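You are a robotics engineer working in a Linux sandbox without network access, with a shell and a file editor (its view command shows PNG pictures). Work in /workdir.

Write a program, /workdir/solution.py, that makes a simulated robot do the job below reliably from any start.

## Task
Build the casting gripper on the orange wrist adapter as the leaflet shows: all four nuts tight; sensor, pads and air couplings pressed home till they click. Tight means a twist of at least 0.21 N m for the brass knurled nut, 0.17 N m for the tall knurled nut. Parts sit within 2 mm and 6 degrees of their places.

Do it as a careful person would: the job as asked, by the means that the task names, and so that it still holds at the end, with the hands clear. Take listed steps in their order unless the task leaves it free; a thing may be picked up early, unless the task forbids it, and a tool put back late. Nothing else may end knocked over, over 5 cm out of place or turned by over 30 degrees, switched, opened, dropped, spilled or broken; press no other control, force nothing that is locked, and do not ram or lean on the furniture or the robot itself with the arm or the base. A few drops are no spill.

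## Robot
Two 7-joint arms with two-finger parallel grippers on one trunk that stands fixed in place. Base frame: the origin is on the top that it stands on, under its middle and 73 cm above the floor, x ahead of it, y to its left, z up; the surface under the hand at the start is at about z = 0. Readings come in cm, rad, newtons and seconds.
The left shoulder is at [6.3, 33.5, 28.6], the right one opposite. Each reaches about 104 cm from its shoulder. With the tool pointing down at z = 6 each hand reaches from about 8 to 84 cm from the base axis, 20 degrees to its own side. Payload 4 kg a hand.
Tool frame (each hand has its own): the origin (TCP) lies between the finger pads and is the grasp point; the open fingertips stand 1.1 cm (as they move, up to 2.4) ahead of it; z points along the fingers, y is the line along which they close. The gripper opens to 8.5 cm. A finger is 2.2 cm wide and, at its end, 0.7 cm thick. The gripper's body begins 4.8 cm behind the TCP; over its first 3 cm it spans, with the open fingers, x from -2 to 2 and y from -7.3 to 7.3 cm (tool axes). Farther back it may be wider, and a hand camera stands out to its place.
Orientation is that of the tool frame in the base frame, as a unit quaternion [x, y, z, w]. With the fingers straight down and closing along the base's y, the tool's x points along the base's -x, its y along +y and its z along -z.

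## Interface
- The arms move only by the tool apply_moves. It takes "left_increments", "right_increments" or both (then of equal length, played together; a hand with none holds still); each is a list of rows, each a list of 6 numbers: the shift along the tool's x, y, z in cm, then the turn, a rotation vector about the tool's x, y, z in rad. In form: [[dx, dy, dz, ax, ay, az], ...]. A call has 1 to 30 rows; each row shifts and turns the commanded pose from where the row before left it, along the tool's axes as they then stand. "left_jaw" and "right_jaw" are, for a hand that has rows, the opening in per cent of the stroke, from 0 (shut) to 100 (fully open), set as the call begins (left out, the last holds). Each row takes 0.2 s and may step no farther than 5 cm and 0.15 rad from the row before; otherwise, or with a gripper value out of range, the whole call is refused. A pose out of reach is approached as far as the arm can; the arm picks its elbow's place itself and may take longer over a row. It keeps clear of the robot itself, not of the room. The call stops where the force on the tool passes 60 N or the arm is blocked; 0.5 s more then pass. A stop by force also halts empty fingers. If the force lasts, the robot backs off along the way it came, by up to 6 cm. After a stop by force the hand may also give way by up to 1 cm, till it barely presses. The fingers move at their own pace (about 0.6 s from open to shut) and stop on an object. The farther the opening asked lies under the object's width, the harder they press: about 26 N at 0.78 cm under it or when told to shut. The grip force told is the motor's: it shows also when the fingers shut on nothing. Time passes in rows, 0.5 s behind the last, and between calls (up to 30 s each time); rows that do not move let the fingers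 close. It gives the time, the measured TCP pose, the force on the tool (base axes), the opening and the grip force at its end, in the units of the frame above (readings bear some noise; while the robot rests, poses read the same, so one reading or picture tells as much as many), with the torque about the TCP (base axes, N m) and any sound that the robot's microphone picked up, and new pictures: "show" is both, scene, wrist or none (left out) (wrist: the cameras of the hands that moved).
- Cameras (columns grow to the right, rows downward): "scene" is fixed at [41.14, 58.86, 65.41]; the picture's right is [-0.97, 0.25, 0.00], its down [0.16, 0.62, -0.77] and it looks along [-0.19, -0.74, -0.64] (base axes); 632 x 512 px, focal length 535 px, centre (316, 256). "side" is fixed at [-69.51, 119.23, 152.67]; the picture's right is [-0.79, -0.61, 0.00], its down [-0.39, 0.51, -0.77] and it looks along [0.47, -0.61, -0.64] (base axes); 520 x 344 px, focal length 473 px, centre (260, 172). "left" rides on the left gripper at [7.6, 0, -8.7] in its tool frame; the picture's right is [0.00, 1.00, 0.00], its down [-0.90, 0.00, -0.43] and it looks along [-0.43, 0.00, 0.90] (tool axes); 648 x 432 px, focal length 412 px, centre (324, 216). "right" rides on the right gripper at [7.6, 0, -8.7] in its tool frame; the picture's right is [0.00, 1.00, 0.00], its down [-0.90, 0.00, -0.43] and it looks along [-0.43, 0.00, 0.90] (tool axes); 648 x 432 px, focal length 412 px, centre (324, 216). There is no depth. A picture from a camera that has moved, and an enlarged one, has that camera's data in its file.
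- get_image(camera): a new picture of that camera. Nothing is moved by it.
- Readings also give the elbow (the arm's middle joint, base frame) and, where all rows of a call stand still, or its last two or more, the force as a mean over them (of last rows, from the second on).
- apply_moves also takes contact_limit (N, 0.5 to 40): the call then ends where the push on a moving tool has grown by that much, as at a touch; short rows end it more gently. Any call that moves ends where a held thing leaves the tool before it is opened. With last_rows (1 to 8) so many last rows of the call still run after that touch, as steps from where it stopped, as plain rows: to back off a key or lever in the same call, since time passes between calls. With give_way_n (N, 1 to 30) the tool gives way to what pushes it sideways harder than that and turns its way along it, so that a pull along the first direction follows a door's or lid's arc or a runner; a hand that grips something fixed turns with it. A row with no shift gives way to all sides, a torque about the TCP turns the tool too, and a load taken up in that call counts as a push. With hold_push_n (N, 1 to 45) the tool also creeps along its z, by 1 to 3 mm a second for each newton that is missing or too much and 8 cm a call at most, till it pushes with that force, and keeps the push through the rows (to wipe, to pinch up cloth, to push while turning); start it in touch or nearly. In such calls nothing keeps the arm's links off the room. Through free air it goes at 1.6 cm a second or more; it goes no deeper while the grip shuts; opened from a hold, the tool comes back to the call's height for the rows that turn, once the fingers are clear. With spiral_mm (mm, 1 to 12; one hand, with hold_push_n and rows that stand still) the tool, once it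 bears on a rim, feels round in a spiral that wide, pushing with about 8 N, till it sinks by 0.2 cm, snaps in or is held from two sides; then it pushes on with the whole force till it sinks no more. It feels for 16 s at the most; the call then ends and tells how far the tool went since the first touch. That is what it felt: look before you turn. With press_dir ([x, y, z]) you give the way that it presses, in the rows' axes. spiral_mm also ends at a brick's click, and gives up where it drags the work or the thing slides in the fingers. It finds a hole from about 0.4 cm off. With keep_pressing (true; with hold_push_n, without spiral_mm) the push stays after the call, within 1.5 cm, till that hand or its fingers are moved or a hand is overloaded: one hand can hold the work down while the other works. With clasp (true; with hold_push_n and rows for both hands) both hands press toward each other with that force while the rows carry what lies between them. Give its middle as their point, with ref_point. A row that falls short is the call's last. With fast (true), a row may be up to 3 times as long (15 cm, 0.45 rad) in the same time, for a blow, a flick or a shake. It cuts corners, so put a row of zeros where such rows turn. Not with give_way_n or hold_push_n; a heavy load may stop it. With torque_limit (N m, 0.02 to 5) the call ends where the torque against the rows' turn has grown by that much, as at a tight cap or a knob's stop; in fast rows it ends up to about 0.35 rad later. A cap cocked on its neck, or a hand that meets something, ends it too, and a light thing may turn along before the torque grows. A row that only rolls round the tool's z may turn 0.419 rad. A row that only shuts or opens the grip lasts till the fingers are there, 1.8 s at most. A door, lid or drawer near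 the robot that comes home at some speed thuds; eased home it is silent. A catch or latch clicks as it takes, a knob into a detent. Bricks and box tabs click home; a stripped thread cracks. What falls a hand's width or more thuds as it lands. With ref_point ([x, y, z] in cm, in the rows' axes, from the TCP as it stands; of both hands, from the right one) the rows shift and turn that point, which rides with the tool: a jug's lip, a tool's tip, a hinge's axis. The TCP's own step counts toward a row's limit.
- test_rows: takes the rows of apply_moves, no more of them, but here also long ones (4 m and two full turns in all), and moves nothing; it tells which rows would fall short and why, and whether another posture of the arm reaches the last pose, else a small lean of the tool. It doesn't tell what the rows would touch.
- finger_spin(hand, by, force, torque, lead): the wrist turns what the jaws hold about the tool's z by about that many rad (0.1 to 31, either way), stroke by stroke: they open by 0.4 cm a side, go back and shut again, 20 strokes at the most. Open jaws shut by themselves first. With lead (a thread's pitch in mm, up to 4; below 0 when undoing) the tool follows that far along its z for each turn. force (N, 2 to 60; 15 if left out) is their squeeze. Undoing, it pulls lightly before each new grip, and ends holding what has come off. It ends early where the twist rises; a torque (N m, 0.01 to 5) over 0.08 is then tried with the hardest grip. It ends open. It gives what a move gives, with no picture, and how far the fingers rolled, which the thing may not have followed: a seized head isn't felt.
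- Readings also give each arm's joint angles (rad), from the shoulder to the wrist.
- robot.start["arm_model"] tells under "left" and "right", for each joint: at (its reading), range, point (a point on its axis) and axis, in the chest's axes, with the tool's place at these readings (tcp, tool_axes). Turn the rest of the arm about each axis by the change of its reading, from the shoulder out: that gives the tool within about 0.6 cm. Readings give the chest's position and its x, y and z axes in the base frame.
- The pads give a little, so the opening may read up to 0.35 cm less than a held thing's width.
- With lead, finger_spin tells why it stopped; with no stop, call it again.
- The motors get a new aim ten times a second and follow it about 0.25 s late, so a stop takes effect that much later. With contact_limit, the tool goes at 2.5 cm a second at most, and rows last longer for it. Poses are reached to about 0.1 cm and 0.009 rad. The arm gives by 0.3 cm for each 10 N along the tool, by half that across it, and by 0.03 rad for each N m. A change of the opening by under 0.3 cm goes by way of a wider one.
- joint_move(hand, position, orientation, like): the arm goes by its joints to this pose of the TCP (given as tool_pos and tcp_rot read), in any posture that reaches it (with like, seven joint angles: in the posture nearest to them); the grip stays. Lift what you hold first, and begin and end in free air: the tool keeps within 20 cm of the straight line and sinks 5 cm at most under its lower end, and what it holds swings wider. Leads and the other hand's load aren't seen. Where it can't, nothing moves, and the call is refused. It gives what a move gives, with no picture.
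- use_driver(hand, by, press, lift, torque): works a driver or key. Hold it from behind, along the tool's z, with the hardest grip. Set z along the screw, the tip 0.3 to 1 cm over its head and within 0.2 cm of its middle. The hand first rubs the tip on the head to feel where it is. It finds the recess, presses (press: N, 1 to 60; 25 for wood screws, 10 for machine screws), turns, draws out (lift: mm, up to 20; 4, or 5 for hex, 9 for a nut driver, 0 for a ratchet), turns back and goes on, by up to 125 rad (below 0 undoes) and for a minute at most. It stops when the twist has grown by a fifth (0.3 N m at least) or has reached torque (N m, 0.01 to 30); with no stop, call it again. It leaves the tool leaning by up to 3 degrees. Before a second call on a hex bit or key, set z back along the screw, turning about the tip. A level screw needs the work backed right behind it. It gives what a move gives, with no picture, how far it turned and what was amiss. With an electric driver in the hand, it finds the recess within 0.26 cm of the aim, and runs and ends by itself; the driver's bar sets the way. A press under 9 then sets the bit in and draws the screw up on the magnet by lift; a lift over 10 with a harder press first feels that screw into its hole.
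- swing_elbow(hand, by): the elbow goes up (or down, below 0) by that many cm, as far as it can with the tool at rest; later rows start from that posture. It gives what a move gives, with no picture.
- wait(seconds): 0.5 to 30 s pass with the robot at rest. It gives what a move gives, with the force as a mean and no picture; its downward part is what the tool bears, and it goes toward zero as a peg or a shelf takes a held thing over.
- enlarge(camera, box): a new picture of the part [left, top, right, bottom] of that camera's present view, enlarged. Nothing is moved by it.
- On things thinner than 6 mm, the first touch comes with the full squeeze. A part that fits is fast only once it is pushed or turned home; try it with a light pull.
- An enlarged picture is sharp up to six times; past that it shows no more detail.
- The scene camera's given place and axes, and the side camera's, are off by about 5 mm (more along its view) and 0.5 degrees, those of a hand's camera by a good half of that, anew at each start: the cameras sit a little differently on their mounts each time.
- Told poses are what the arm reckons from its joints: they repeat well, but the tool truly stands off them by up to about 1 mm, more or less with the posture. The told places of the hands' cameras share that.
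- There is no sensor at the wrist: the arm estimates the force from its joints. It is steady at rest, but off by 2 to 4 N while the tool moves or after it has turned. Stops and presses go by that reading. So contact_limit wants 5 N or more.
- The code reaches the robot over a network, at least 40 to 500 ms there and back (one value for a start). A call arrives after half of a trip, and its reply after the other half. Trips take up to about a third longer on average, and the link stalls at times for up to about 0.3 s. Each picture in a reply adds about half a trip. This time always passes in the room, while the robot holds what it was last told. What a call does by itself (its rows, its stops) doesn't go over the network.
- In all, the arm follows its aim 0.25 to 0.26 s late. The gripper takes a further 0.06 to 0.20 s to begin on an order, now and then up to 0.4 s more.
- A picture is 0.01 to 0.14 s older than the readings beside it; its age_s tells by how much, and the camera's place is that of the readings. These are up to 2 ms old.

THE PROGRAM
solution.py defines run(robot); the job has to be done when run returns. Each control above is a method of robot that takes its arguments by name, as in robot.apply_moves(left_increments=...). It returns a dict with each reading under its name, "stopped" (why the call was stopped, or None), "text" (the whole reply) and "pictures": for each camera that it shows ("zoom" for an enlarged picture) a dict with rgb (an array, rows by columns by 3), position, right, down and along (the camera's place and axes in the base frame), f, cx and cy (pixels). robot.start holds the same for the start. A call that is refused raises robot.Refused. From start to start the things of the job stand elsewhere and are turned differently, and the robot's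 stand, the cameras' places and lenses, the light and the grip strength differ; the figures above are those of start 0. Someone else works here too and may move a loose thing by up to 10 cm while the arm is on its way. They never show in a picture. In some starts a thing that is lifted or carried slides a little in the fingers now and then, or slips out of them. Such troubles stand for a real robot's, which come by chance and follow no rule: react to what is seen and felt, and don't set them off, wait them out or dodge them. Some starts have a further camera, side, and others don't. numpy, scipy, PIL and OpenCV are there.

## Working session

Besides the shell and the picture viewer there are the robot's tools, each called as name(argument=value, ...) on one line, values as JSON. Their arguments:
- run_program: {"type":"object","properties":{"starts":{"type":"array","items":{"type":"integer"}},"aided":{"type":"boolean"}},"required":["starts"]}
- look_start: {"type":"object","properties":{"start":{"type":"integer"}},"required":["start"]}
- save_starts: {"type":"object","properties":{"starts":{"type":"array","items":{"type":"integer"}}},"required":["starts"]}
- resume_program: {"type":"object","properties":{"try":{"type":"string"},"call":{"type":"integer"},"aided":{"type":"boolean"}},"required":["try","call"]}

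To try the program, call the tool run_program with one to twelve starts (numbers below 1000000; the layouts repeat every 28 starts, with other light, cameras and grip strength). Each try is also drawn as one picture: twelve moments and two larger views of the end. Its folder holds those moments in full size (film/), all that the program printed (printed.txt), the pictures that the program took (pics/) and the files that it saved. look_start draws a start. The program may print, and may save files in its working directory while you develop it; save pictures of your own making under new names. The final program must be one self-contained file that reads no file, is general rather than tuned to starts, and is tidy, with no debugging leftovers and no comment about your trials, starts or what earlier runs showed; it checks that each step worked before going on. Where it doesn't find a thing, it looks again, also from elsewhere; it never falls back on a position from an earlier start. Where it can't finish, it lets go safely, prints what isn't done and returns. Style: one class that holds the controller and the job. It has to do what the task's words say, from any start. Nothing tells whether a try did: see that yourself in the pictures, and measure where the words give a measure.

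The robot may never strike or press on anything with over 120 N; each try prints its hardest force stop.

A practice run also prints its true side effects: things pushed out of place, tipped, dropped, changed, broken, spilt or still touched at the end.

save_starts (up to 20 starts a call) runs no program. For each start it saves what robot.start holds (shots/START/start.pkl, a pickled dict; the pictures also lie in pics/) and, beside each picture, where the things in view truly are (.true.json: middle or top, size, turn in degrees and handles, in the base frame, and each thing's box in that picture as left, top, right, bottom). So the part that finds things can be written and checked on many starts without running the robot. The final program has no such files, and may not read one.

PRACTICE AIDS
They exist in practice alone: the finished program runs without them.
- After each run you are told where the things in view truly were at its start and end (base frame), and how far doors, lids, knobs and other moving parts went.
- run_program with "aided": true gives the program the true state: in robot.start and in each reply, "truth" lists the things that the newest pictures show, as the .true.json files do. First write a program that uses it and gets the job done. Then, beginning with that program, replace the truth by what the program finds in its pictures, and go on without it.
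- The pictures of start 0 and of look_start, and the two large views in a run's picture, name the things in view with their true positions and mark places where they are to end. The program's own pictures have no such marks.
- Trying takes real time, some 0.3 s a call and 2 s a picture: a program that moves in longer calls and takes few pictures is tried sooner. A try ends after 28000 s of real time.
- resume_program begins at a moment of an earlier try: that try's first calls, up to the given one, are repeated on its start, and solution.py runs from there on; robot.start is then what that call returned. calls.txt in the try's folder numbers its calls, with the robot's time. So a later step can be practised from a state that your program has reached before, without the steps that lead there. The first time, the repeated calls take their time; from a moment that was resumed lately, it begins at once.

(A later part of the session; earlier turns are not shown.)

View /workdir/pics/rawring.png

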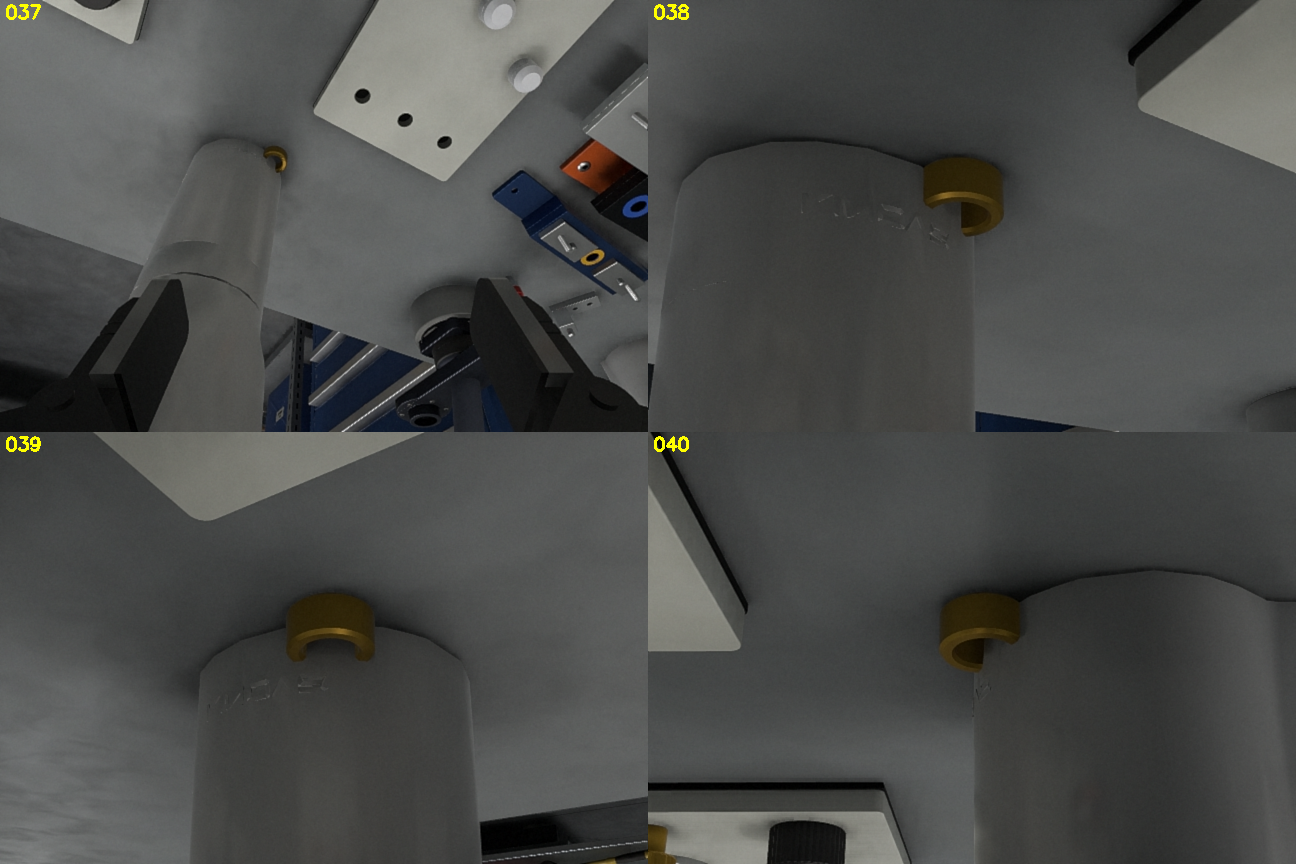

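```bash
cd /workdir; cat dev/p6_motion.py
```

```text
class CastingGripperJob:
    """The controller of both arms, and the job that they do. A step that goes wrong raises a RuntimeError."""

    def __init__(self, robot):
        self.robot, self.readings = robot, dict(robot.start)
        self.arms = {hand: read_arm(robot.start, hand) for hand in HANDS}
        self.lenses = {hand: [robot.start["pictures"][hand][key] for key in ("f", "cx", "cy")] for hand in HANDS}
        self.errors = {hand: Record(mount=np.eye(4), offset=np.zeros(3), bias=np.zeros(3), pairs=[]) for hand in HANDS}
        self.aims = {hand: self.told(hand) for hand in HANDS}
        self.openings = dict.fromkeys(HANDS, WIDE_OPEN)
        self.held = dict.fromkeys(HANDS)
        self.dead_ends = {hand: [] for hand in HANDS}
        self.random = np.random.default_rng(0)
        self.sounds = ""
        self.adapter, self.steps, self.last_seen = None, leaflet_steps(), {}
        self.room, self.furniture, self.loose, self.fitted = [thing(TABLE, pose())], [], [], []

    # ------------------------------------------------------------ readings and controls

    def call(self, control, **arguments):
        try:
            reply = getattr(self.robot, control)(**arguments)
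        except self.robot.Refused as refusal:
            raise RuntimeError(f"{control} was refused: {refusal}") from refusal
        self.readings.update(reply)
        self.sounds += str(reply.get("heard", ""))
        return reply

    def told(self, hand):
        return pose(self.readings[f"{hand}_tool_pos"], Rotation.from_quat(self.readings[f"{hand}_tcp_rot"]).as_matrix())

    def correction(self, hand):
        return self.errors[hand].offset + self.errors[hand].bias

    def tool(self, hand):
        return shifted(self.told(hand), self.correction(hand))

    def aim(self, hand):
        return shifted(self.aims[hand], self.correction(hand))

    def joints(self, hand):
        return np.array(self.readings[f"{hand}_joint angles"])

    def width(self, hand):
        return self.readings[f"{hand}_grip_width"]

    def send(self, hand, path, **options):
        """Has the arm play up to 30 rows, given as the told poses that they join; tells why it was stopped, if it was."""
        stopped = self.call("apply_moves", **{f"{hand}_increments": rows_along(path)}, **options)["stopped"] or ""
        self.aims[hand] = self.told(hand) if stopped else path[-1]
        if "on the row's line" in stopped:
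            near = min(through(path, step=0.02, swing=0.01), key=lambda passed: np.dot(apart(passed, self.told(hand)), (1, 2)))
            way = unit((path[1] - path[0])[:3, 3])
            self.aims[hand] = shifted(near, way * min(way @ (self.told(hand) - near)[:3, 3], 0))
        self.check_hold(hand, stopped)
        return stopped

    def play(self, hand, path, opening=None, **options):
        """Leads the tool along a path of poses; tells whether a limit among the options stopped it.

        An arm that is held up otherwise goes a little way back, and shuns that posture for a while.
        """
        path, at = [self.aims[hand]] + [shifted(step, -self.correction(hand)) for step in path], 0
        if opening is not None:
            self.openings[hand] = opening
            options[f"{hand}_jaw"] = float(np.clip(opening / WIDE_OPEN * 100, 0, 100))
        while at < len(path) - 1:
            stopped = self.send(hand, path[at:at + 31], **options)
            reached = at + np.argmin([np.dot(apart(passed, self.told(hand)), (1, 30)) for passed in path[at:at + 31]])
            if "asked" in stopped:
                return True
            if "left the tool" in stopped:
                path, at = [self.aims[hand]] + through([self.aims[hand]] + path[reached:]), 0
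            elif stopped or np.dot(apart(self.told(hand), self.aims[hand]), (1, 8)) > 1.8:
                self.dead_ends[hand].append(link_balls(self.arms[hand], self.joints(hand)[None])[0])
                self.send(hand, [self.told(hand)] + through([self.told(hand)] + path[:reached or 1][::-1][:5])[:30])
                raise RuntimeError(f"the {hand} arm was held up ({stopped or 'it fell short'})")
            else:
                at += 30
        return False

    def check_hold(self, hand, stopped):
        part = self.held[hand]
        if part and (self.width(hand) < part.grip.width / 2 or "left the tool" in str(stopped)):
            part.frame, self.held[hand] = self.tool(hand) @ part.in_hand, None
            self.lose(part)
            raise RuntimeError(f"the {part.kind} slipped out of the {hand} hand")

    def move(self, hand, goal, opening=None, step=4.8, **options):
        return self.play(hand, line(self.aim(hand), goal, step), opening, **options)

    def look(self, hand, target=None, span=None):
        """A view from a hand's camera; with a target, enlarged to show span cm around it."""
        picture = None
        if target is not None:
            x, y, depth = local(self.tool(hand) @ CAMERA, target)
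            scale, centre = self.lenses[hand][0] / max(depth, 1), np.array(self.lenses[hand][1:])
            half = centre * max(span * scale / centre[1], 1 / 3)
            if half[1] < 0.85 * centre[1]:
                middle = np.clip(centre + np.array([x, y]) * scale, half, 2 * centre - half)
                picture = self.call("enlarge", camera=hand, box=[int(v) for v in (*middle - half, *middle + half)])["pictures"]["zoom"]
        view = make_view(picture or self.call("get_image", camera=hand)["pictures"][hand], hand, self.errors[hand])
        view.tool = tool_by_camera(view.told, self.told(hand), self.errors[hand])
        view.screens = [thing(finger_screen(round(max(self.width(hand), 0), 1)), view.tool)]
        view.robot = np.vstack([self.trunk(), self.other_arm(hand)])
        return view

    # ------------------------------------------------------------ moving through free space

    def scenery(self, without=None):
        """The known things on the table."""
        return [t for t in self.furniture + self.fitted + self.loose if t is not without]

    def things(self, without=None):
        return self.room + self.scenery(without)

    def arm_balls(self, hand, joints):
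        """Balls that fill an arm, its hand and what it holds, for rows of joint angles."""
        joints, part = np.atleast_2d(joints), self.held[hand]
        tools = forward(self.arms[hand], joints)[0]
        load = [placed(tools @ part.in_hand, part_balls(part.shape))] if part else []
        return np.hstack([hands_at(tools, self.width(hand)), link_balls(self.arms[hand], joints), *load])

    def other_arm(self, hand):
        return self.arm_balls(OTHER[hand], self.joints(OTHER[hand]))[0]

    def trunk(self):
        """Balls that fill the robot's standing parts."""
        return np.vstack([MAST, *map(column_balls, self.arms.values())])

    def clearance(self, hand, tools, joints, openings, things):
        """For each pose, how far the arm stays from the things, the robot's standing parts and where it was once blocked."""
        palm, links = hands_at(tools, openings), link_balls(self.arms[hand], joints)
        standing = np.vstack([MAST, column_balls(self.arms[OTHER[hand]])])
        return np.min([gap_to_things(palm, things), gap_to_things(links, things) - 1,
                       gap_to_balls(np.hstack([palm, links]), standing) - SELF_GAP,
                       gap_to_balls(palm, column_balls(self.arms[hand])) - SELF_GAP,
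                       *(np.linalg.norm(links - end, axis=2).max(axis=1) - 5 for end in self.dead_ends[hand])], axis=0)

    def room_at(self, hand, tools, openings, things):
        """The clearance at each pose (-FAR where the arm can't take it), and the joint angles there."""
        tools = np.array(tools)
        joints, room = postures(self.arms[hand], tools)
        gaps, good = np.full(len(tools), -FAR), room > 0.08
        if good.any():
            gaps[good] = self.clearance(hand, tools[good], joints[good], np.broadcast_to(openings, len(tools))[good], things)
        return gaps, joints

    def surroundings(self):
        """What a travelling hand keeps clear of: the things, and the layers over them in which a stray part may lie."""
        layers = [thing(CLUTTER, pose())]
        if self.last_seen:
            layers.append(thing(HALO, shifted(self.adapter.frame, max(carry(t.frame, t.shape.high)[2] for t in self.fitted) * EZ)))
        return layers + self.things()

    def effort(self, hand, joints):
        """About how many seconds the arm needs to get to these joint angles."""
        return np.abs((joints - self.joints(hand)) * [2, 2, 1, 1.5, 1, 1, 1]).max(axis=-1) / 0.7

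    def ways(self, hand, goal):
        """Paths to a goal, from the straight and low ones to detours."""
        arm, here = self.arms[hand], self.aim(hand)
        least = min(here[2, 3], goal[2, 3])
        for level in [least] + [z for z in (13, 17, 22, 28, 35) if z > least + 2]:
            rise, arrival = line(here, raised(here, level)), raised(goal, level)
            (last,), room = postures(arm, [arrival])
            if room[0] > 0:
                across = sweep(arm, follow(arm, self.joints(hand), rise)[0][-1], last)[:-1]
                yield through([here] + rise * int(level > here[2, 3]) + across + [arrival] + [goal] * int(level > goal[2, 3]))
        first, last = self.joints(hand), postures(arm, [goal])[0][0]
        for _ in range(25):
            via = (first + last) / 2 + self.random.normal([0, -0.2, 0, 0, 0, 0, 0], [0.3, 0.2, 0, 0.3, 0.2, 0.3, 0.3])
            yield through([here] + sweep(arm, first, via) + sweep(arm, via, last)[:-1] + [goal])

    def route(self, hand, goal, opening):
        """A path toward the goal that keeps clear of everything, or None. It ends early where the elbow would sag."""
        arm, part, things, best = self.arms[hand], self.held[hand], self.surroundings(), (-np.inf, None)
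        other, trunk = self.other_arm(hand), self.trunk()
        for path in self.ways(hand, goal):
            joints, misses = follow(arm, self.joints(hand), path)
            sags = sag(arm, joints)
            rows = 1 + np.argmax(np.append(sags[1:-1] > max(MOST_SAG, sags[0] + 2), True))
            joints = joints[:rows + 1]
            cramped = joint_room(arm, joints[1:]).min() < min(0.03, joint_room(arm, joints[0]))
            twisted = np.abs(joints[:, 2]).max() > max(MOST_TWIST, abs(joints[0, 2]) + 0.1)
            if misses[:rows + 1].max() > 2e-3 or cramped or twisted:
                continue
            joints = np.insert(joints, range(1, len(joints)), (joints[1:] + joints[:-1]) / 2, axis=0)
            joints = np.vstack([joints, postures(arm, through(path[rows - 1:], step=2.4) + [goal])[0]])
            tools, between = forward(arm, joints)[0], gap_to_balls(self.arm_balls(hand, joints), other) - SELF_GAP
            if between[-1] < 0:
                return None
            gaps = np.minimum(self.clearance(hand, tools, joints, opening, things), between)
            if part:
                load = placed(tools @ part.in_hand, part_balls(part.shape))
                gaps = np.min([gaps, gap_to_things(load, things), gap_to_balls(load, trunk) - SELF_GAP], axis=0)
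            ramps = [gaps[end] - 0.15 + 0.1 * np.linalg.norm(tools[:, :3, 3] - tools[end, :3, 3], axis=1) for end in (0, -1)]
            slack = np.min(gaps - np.minimum(2.0, np.minimum(*ramps)))
            if slack >= 0:
                return path[:rows]
            if gaps.min() > min(0.8, gaps[0] - 0.15, gaps[-1] - 0.15) and slack > best[0]:
                best = slack, path[:rows]
        return best[1]

    def raise_elbow(self, hand):
        if sag(self.arms[hand], self.joints(hand))[0] > 2:
            self.check_hold(hand, self.call("swing_elbow", hand=hand, by=40)["stopped"])

    def reach(self, hand, goal, opening=None):
        """Takes the hand to a goal through free air, raising the elbow as it sags; tells whether it got there."""
        width = self.width(hand) if self.held[hand] else self.openings[hand] if opening is None else opening
        self.raise_elbow(hand)
        if abs(self.joints(hand)[2]) > MOST_TWIST + 0.4:
            self.set_posture(hand)
        for _ in range(6):
            path = self.route(hand, goal, width)
            if not path:
                break
            self.play(hand, path, opening)
            self.raise_elbow(hand)
            distance, twist = apart(self.tool(hand), goal)
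            if distance < 0.4 and twist < 0.03:
                return True
            if np.linalg.norm(self.readings[f"{hand}_ft_force"]) > 18:
                raise RuntimeError(f"the {hand} hand met something on its way")
            if np.allclose(path[-1], goal):
                self.aims[hand] = self.told(hand)
        return False

    def make_way(self, hand, swept):
        """Takes an arm to a place of rest, well away from the swept balls."""
        arm = self.arms[hand]
        side = np.sign(arm.shoulder[1])
        rests = [pose(arm.shoulder + reach * heading(side * a) + up * EZ, axes_from(-EZ, heading(side * a + roll)))
                 for a in np.arange(-0.3, 1.8, 0.3) for reach, up in ((30, 3), (20, 10), (13, 20)) for roll in (-1.2, 0, 1.2)]
        gaps, joints = self.room_at(hand, rests, WIDE_OPEN, self.surroundings())
        whole, palm = (np.minimum(gap_to_balls(group, swept), 25) for group in (self.arm_balls(hand, joints), hands_at(rests, WIDE_OPEN)))
        worth = whole + palm / 3 - self.effort(hand, joints) - tightness(gaps)
        rests = [rests[i] for i in sorted(np.flatnonzero(gaps > 1), key=lambda i: -worth[i])[:8]]
        if not any(self.reach(hand, rest) for rest in rests):
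            self.set_posture(hand, rests)

    def set_posture(self, hand, rests=None):
        """Lifts the hand into free air and brings the arm, by its joints, into a plain posture: at one of the rests, or near by."""
        arm, here = self.arms[hand], self.tool(hand)
        lifts = [line(here, shifted(raised(here, 36), pull * unit((arm.shoulder - here[:3, 3]) * [1, 1, 0]))) for pull in (0, 10, 20)]

        def faults(lift):
            joints, misses = follow(arm, self.joints(hand), lift)
            between = gap_to_balls(self.arm_balls(hand, joints), self.other_arm(hand))
            return between.min() < min(SELF_GAP, between[0] - 0.1), misses.max() > 2e-3

        lift = min(lifts, key=faults)
        if faults(lift)[0]:
            return
        self.play(hand, lift, contact_limit=20)
        self.raise_elbow(hand)
        bearing = np.arctan2(*(self.tool(hand)[:3, 3] - arm.shoulder)[1::-1])
        rests = rests or [pose(arm.shoulder + 31 * heading(a) + 8 * EZ, axes_from(-EZ, heading(a + roll)))
                          for a in np.clip(bearing + np.array([0, -0.5, 0.5]), -1.5, 1.5) for roll in (-1.5, 0, 1.5)]
        gaps, joints = self.room_at(hand, rests, WIDE_OPEN, self.surroundings())
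        for index in sorted(np.flatnonzero(gaps > 1), key=lambda i: self.effort(hand, joints[i]) + tightness(gaps[i])):
            with contextlib.suppress(RuntimeError):
                stopped = self.call("joint_move", hand=hand, position=rests[index][:3, 3].tolist(), like=joints[index].tolist(),
                                    orientation=Rotation.from_matrix(rests[index][:3, :3]).as_quat().tolist())["stopped"]
                self.aims[hand] = self.told(hand) if stopped else rests[index]
                return

    def travel(self, hand, goal, opening=None):
        """Takes the hand to a goal through free air; the other arm makes way if need be."""
        there = postures(self.arms[hand], [goal])[0][0]
        for attempt in range(3):
            swept = self.arm_balls(hand, np.linspace(self.joints(hand), there, 8)).reshape(-1, 4)
            if gap_to_balls(self.other_arm(hand)[None], swept)[0] < 7 + 5 * attempt:
                self.make_way(OTHER[hand], swept)
            if attempt == 2:
                self.set_posture(hand)
            if self.reach(hand, goal, opening):
                return
        raise RuntimeError(f"the {hand} hand finds no way to {goal[:3, 3].round()}")

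    def go_and_look(self, hands, viewpoints, target=None, span=None):
        """A view from the handiest usable viewpoint, or None; viewpoints are pairs of a pose and a cost in seconds."""
        options = []
        for hand in hands:
            gaps, joints = self.room_at(hand, [tool for tool, _ in viewpoints], WIDE_OPEN, self.surroundings())
            options += [(viewpoints[i][1] + self.effort(hand, joints[i]) + tightness(gaps[i]), hand, i) for i in np.flatnonzero(gaps > 1)]
        for _, hand, index in sorted(options)[:3]:
            try:
                self.travel(hand, viewpoints[index][0], WIDE_OPEN)
            except RuntimeError:
                continue
            return self.look(hand, target, span)
        return None
```

```bash
cd /workdir; cat dev/p7_survey.py; cat dev/t_x.py; cat dev/ed.py; cat dev/mk.sh
```

```text
    # ------------------------------------------------------------ learning where things are

    def locate_adapter(self):
        between = np.mean([self.tool(hand)[1, 3] for hand in HANDS])
        seen = orange_place([make_view(picture) for picture in self.robot.start["pictures"].values()])
        for place in [seen] * (seen is not None) + [np.array([33, between + y, 0]) for y in (0, 20, -20, 40)]:
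            place = np.array([np.clip(place[0], 28, 36), place[1], 0])
            view = self.go_and_look(HANDS, [(viewpoint(place, a, 1.5, 46), 0) for a in np.arange(8) * np.pi / 4])
            frame = view and find_adapter(view)
            if frame is not None:
                self.adapter = thing(ADAPTER, pose(frame[:3, 3] * [1, 1, 0], axes_from(EZ, frame[:3, 0])))
                self.fitted, self.loose, corner = [self.adapter], [], pose(self.adapter.frame[:3, 3])
                self.room[1:] = [thing(shape, corner) for shape in (WALLS, NEIGHBOUR, CABINET)]
                self.furniture = [thing(LEAFLET_ZONE, corner @ pose((11, 0, 0), LEAFLET_LEAN))]
                return view
        raise RuntimeError("the adapter is nowhere to be seen")

    def adapter_views(self, hand):
        """Three close views of the adapter, with the camera on as different sides of the hand as the arm allows."""
        target, views = carry(self.adapter.frame, (-1, 0, BAR)), []
        inward = np.arctan2(*(self.arms[hand].shoulder - target)[1::-1])
        options = np.array(list(itertools.product(np.arange(-8, 8) * np.pi / 8, (0.8, 1.0, 1.2, 1.5, 1.9, 2.2), (20, 25, 32, 42))))
        tools = np.array([viewpoint(target, inward + azimuth, elevation, distance) for azimuth, elevation, distance in options])
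        for side in np.array([-1.5, 0, 1.5]) * (-1 if self.joints(hand)[6] > 0 else 1):
            costs = np.abs(options - (side, 1.2, 0)) @ (10, 6, 0.5)
            for view in views:
                costs += [40 * max(0.8 - apart(tool, view.tool)[1], 0) for tool in tools]
            views += filter(None, [self.go_and_look([hand], list(zip(tools, costs)))])
        return views

    def overhead_view(self, hands, x, y, distance):
        """A view straight down on a place given in the adapter's frame."""
        target = carry(self.adapter.frame, (x, y, 0))
        return self.go_and_look(hands, [(viewpoint(target, a + b, elevation, distance), 12 * abs(b) + 12 * abs(elevation - 1.5))
                                        for a in (-np.pi / 2, np.pi / 2) for b in (0, -0.4, 0.4) for elevation in (1.2, 1.5, 1.8)])

    def overhead_views(self, hand, x):
        """Views down on the hand's share of the table."""
        stations = [y for y in STATIONS if (self.adapter.frame[1, 3] * 1.3 + y > 0) == (hand == "left")]
        return list(filter(None, (self.overhead_view([hand], x, y, 45) for y in stations[::1 if hand == "left" else -1])))

    def survey(self):
        """Finds the adapter, learns the cameras' errors from it, and finds the boards, the leaflet and the parts."""
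        for hand in HANDS:
            self.set_posture(hand)
        views = [self.locate_adapter()]
        for hand in (views[0].hand, OTHER[views[0].hand]):
            views += self.adapter_views(hand) + self.overhead_views(hand, -7)
        self.adapter.frame = calibrate(ADAPTER, self.adapter.frame, views, self.errors, np.geomspace(2.4, 0.06, 28))
        self.furniture = find_furniture(views, self.adapter)
        self.take_stock(views, KINDS)
        return True

    def missing(self):
        """The kinds of which fewer parts are known than the steps need."""
        known = [t.kind for t in self.fitted + self.loose + list(filter(None, self.held.values()))]
        needed = [step.kind for step in self.steps]
        return [kind for kind in KINDS if known.count(kind) < needed.count(kind)]

    def close_view(self, place, size, earlier, slope=1.05):
        """A view of a place, past the things around it and from another side than the earlier views."""
        probes = place + np.array([[0, 0, -0.8], *(0.3 * size * heading(a) - 0.5 * EZ for a in np.arange(6) * np.pi / 3)])
        options = list(itertools.product(np.arange(12) * np.pi / 6, (0.5, 0.8, 1.05, 1.3, 1.55), (0, 6, 14)))
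        tools = np.array([viewpoint(place, azimuth, elevation, 13 + 1.5 * size + far) for azimuth, elevation, far in options])
        eyes = (tools @ CAMERA)[:, :3, 3]
        costs = np.array([6 * abs(elevation - slope) + far / 2 for _, elevation, far in options])
        for item in self.scenery():
            blocked = hidden(item.shape, local(item.frame, np.tile(probes, (len(eyes), 1))), local(item.frame, eyes.repeat(len(probes), 0)))
            costs += 30 * blocked.reshape(len(eyes), -1).mean(axis=1)
        for view in earlier:
            costs += 30 * np.maximum(0.7 - angle(eyes - place, view.camera[:3, 3] - place), 0)
        return self.go_and_look(HANDS, list(zip(tools, costs)), place, size)

    def side_views(self, place, size, count):
        views = []
        for _ in range(count):
            views += filter(None, [self.close_view(place, size, views)])
        return views

    def examine(self, spot, kinds, far, least_views=1):
        """Looks closely at a spot, from further sides while in doubt, and notes the part that lies there; tells whether one does."""
        size, things, close, parts = 15 if kinds == ["body"] else 6, self.scenery(), [], []
        on_top = spot is not None and spot[2] > 4
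        while spot is not None and len(close) < 3:
            view = self.close_view(spot, size, close)
            if view and kinds == ["body"]:
                spot = blue_spot([view], things, self.adapter, on_top)
            if not view or spot is None:
                break
            close = close + [view]
            parts = ranked([*guesses(view, spot, kinds, things, 3.2 + size / 15, on_top), *parts], close, showing(far, spot, things, 3), things)
            score = parts[0].score if parts else 0
            spot = middle_of(parts[0]) if score > SURE else spot
            rivals = [part for part in parts[1:] if part.score > score - 2 and np.linalg.norm(middle_of(part) - spot) < 2.5]
            plain = score > 2 * SURE and is_level(parts[0]) and not rivals
            if len(close) >= least_views and (plain or score < 1 or (score > SURE and len(close) > 1)):
                break
        found = [part for part in parts[:1] if part.score > SURE and not any(alike(part, known) for known in self.loose + self.fitted)]
        self.loose += found
        return bool(found)

    def take_stock(self, views, sought, least_views=1, near=None):
        """Examines what the views show beside the known things, from near a place on, till none of the sought kinds is missing."""
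        for view in views:
            view.doubt = 0.35
        if "body" in self.missing():
            self.examine(blue_spot(views, self.scenery(), self.adapter, False), ["body"], views, least_views)
        kinds, visited = sorted({step.kind for step in self.steps if not step.part} - {"body"}), []
        sought = set(sought) & set(kinds)
        for least in (0.3, 0.22, 0.14):
            spots = busy_spots(views, self.scenery(), self.adapter) if sought & set(self.missing()) else []
            spots = [spot for strength, spot in spots if strength > least][:20]
            while spots and sought & set(self.missing()):
                spot = spots.pop(0 if near is None else np.argmin(cdist(spots, [near])))
                explained = gap_to_place(spot, self.loose + self.room[1:] + self.furniture[-1:]) < 0.8
                if not explained and all(np.linalg.norm(spot - seen) > 1.5 for seen in visited):
                    if self.examine(spot, kinds, views, least_views) and gap_to_place(spot, self.loose[-1:]) > 1.5:
                        self.examine(spot, kinds, views, least_views)
                    visited.append(spot)
                    near = near if self.last_seen else spot

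    def search_gripper(self, kind, near):
        """Looks for a part on the gripper and under it, beginning near a place."""
        if kind == "body":
            views = self.side_views(carry(self.adapter.frame, BAR * EZ), 14, 3)
            self.examine(blue_spot(views, self.scenery(), self.adapter, True), [kind], views, 2)
            return
        places = carry(self.adapter.frame, [(-6, 0, 0), *((0, y, 0) for y in (-10.5, -3.5, 3.5, 10.5))])
        places = np.array(sorted(places, key=lambda place: np.linalg.norm(place - near)))
        tops = places + np.outer(ground_level(places + 20 * EZ, self.fitted), EZ)
        for spot in [*tops, *(place for place in places if gap_to_place(place + 2 * EZ, self.fitted) > 0)]:
            if kind in self.missing():
                self.examine(spot + 1.3 * EZ, [kind], [], 2)

    def search(self, kind):
        """Looks for a missing part where it was last seen, about the gripper, and all over the table."""
        place = self.last_seen.get(kind)
        ways = [lambda x=x: self.take_stock([view for hand in HANDS for view in self.overhead_views(hand, x)], [kind], 2, place)
                for x in (-14, 2)]
        near = place is not None and gap_to_place([*place[:2], BAR], [self.adapter]) < FAR
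        ways.insert(0 if near else 1, lambda: self.search_gripper(kind, place if near else middle_of(self.adapter)))
        if place is not None:
            ways.insert(0, lambda: self.take_stock(self.side_views(place * [1, 1, 0], 18, 2), [kind], near=place))
        for way in ways:
            if kind in self.missing():
                way()
        if kind not in self.missing():
            self.last_seen.pop(kind, None)

    def find_lost(self):
        for kind in list(self.last_seen):
            self.search(kind)

    def confirm(self, part, view):
        """Brings a loose part's pose up to date from a new view; a part that has left its place is noted as missing."""
        things = self.scenery(without=part)
        seen = judged(part, [view], [], things)
        if seen.score < SURE / 2 or np.linalg.norm(middle_of(seen) - middle_of(part)) > 0.8:
            self.lose(part)
            raise RuntimeError(f"the {part.kind} is no longer where it was")
        for earlier in part.views:
            earlier.doubt = 0.2
        vars(part).update(vars(ranked(variants(part, things), part.views[-2:] + [view], [], things)[0]))
        part.frame = fit(part.shape, part.frame, [view], (0.3, 0.2, 0.12, 0.08), LEVEL, nearby(part, things))

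    def lose(self, part):
        self.loose = [t for t in self.loose if t is not part]
        self.last_seen[part.kind] = middle_of(part)
from rl import *
np.set_printoptions(precision=2,suppress=True,linewidth=180)
J=ck('029_start228',283); h='left'; plan=J.plan_for(J.steps[5]); goal=standoff(plan.part.frame@plan.grip.tool)
there=postures(J.arms[h],[goal])[0][0]; swept=J.arm_balls(h,np.linspace(J.joints(h),there,8)).reshape(-1,4)
print('there',there,'right',J.tool('right')[:3,3],J.joints('right'),'gap',gap_to_balls(J.other_arm(h)[None],swept),'end',gap_to_balls(J.arm_balls(h,there),J.other_arm(h)))
for k,path in zip(range(7),J.ways(h,goal)):
    q,m=follow(J.arms[h],J.joints(h),path); tools=forward(J.arms[h],q)[0]
    print(len(path),'miss %.3f'%m.max(),'sag %.1f'%sag(J.arms[h],q).max(),'room %.2f'%joint_room(J.arms[h],q).min(),'tw %.1f'%abs(q[:,2]).max(),'between',(gap_to_balls(J.arm_balls(h,q),J.other_arm(h))-SELF_GAP).min().round(1),'clear',J.clearance(h,tools,q,4.4,J.surroundings()).round(1)[::2])
arm=J.arms['right']; side=-1
rests=[pose(arm.shoulder+reach*heading(side*a)+up*EZ,axes_from(-EZ,heading(side*a+roll))) for a in np.arange(-0.3,1.8,0.3) for reach,up in ((30,3),(20,10),(13,20)) for roll in (-1.2,0,1.2)]
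gaps,joints=J.room_at('right',rests,8.5,J.surroundings()); w=gap_to_balls(J.arm_balls('right',joints),swept); p=gap_to_balls(hands_at(rests,8.5),swept); e=J.effort('right',joints)
for i in range(1,len(rests),3): print(rests[i][:3,3].round(),'gap %.1f whole %.1f palm %.1f effort %.1f'%(gaps[i],w[i],p[i],e[i]))
J=ck('029_start234',97); vs=[lv('029_start234',n) for n in (38,39,40)]; spot=np.array([10.5,30.4,1.3]); th=J.scenery(); parts=[]
for k in range(3):
    parts=ranked([*guesses(vs[k],spot,['ring','pad','brass nut'],th,3.6,False),*parts],vs[:k+1],[],th); print([(p.kind,middle_of(p),round(p.score,1),round(colour_share(vs[k],p,[]),2)) for p in parts[:4]])
r=thing(SHAPES['ring'],pose((10.3,30.6,0)),'ring'); print([round(judged(r,[v],[],th).score,1) for v in vs],[round(colour_share(v,r,[]),2) for v in vs], J.arms['left'].shoulder)
def sub(p,*pairs):
    p='/workdir/dev/'+p; s=open(p).read()
    for a,b in pairs:
        assert a in s,(p,a); s=s.replace(a,b)
    open(p,'w').write(s)
#!/bin/sh
# usage: mk.sh [final | dev [checkpoint [last step]]]
cd /workdir/dev; P="p0_head p1_shapes p2_parts p3_vision p4_space p5_find p5b_identify p5c_grasp p6_motion p7_survey p8_plan p9_job"
if [ "$1" = final ]; then ./build.sh $P; else ./build.sh $P w1
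[ -n "$2" ] && sed -i "s|^RESUME = None|RESUME = '/workdir/runs/$2.pkl'|" ../solution.py
[ -n "$3" ] && sed -i "s|^ONLY = None|ONLY = $3|" ../solution.py; fi; wc -l ../solution.py
```

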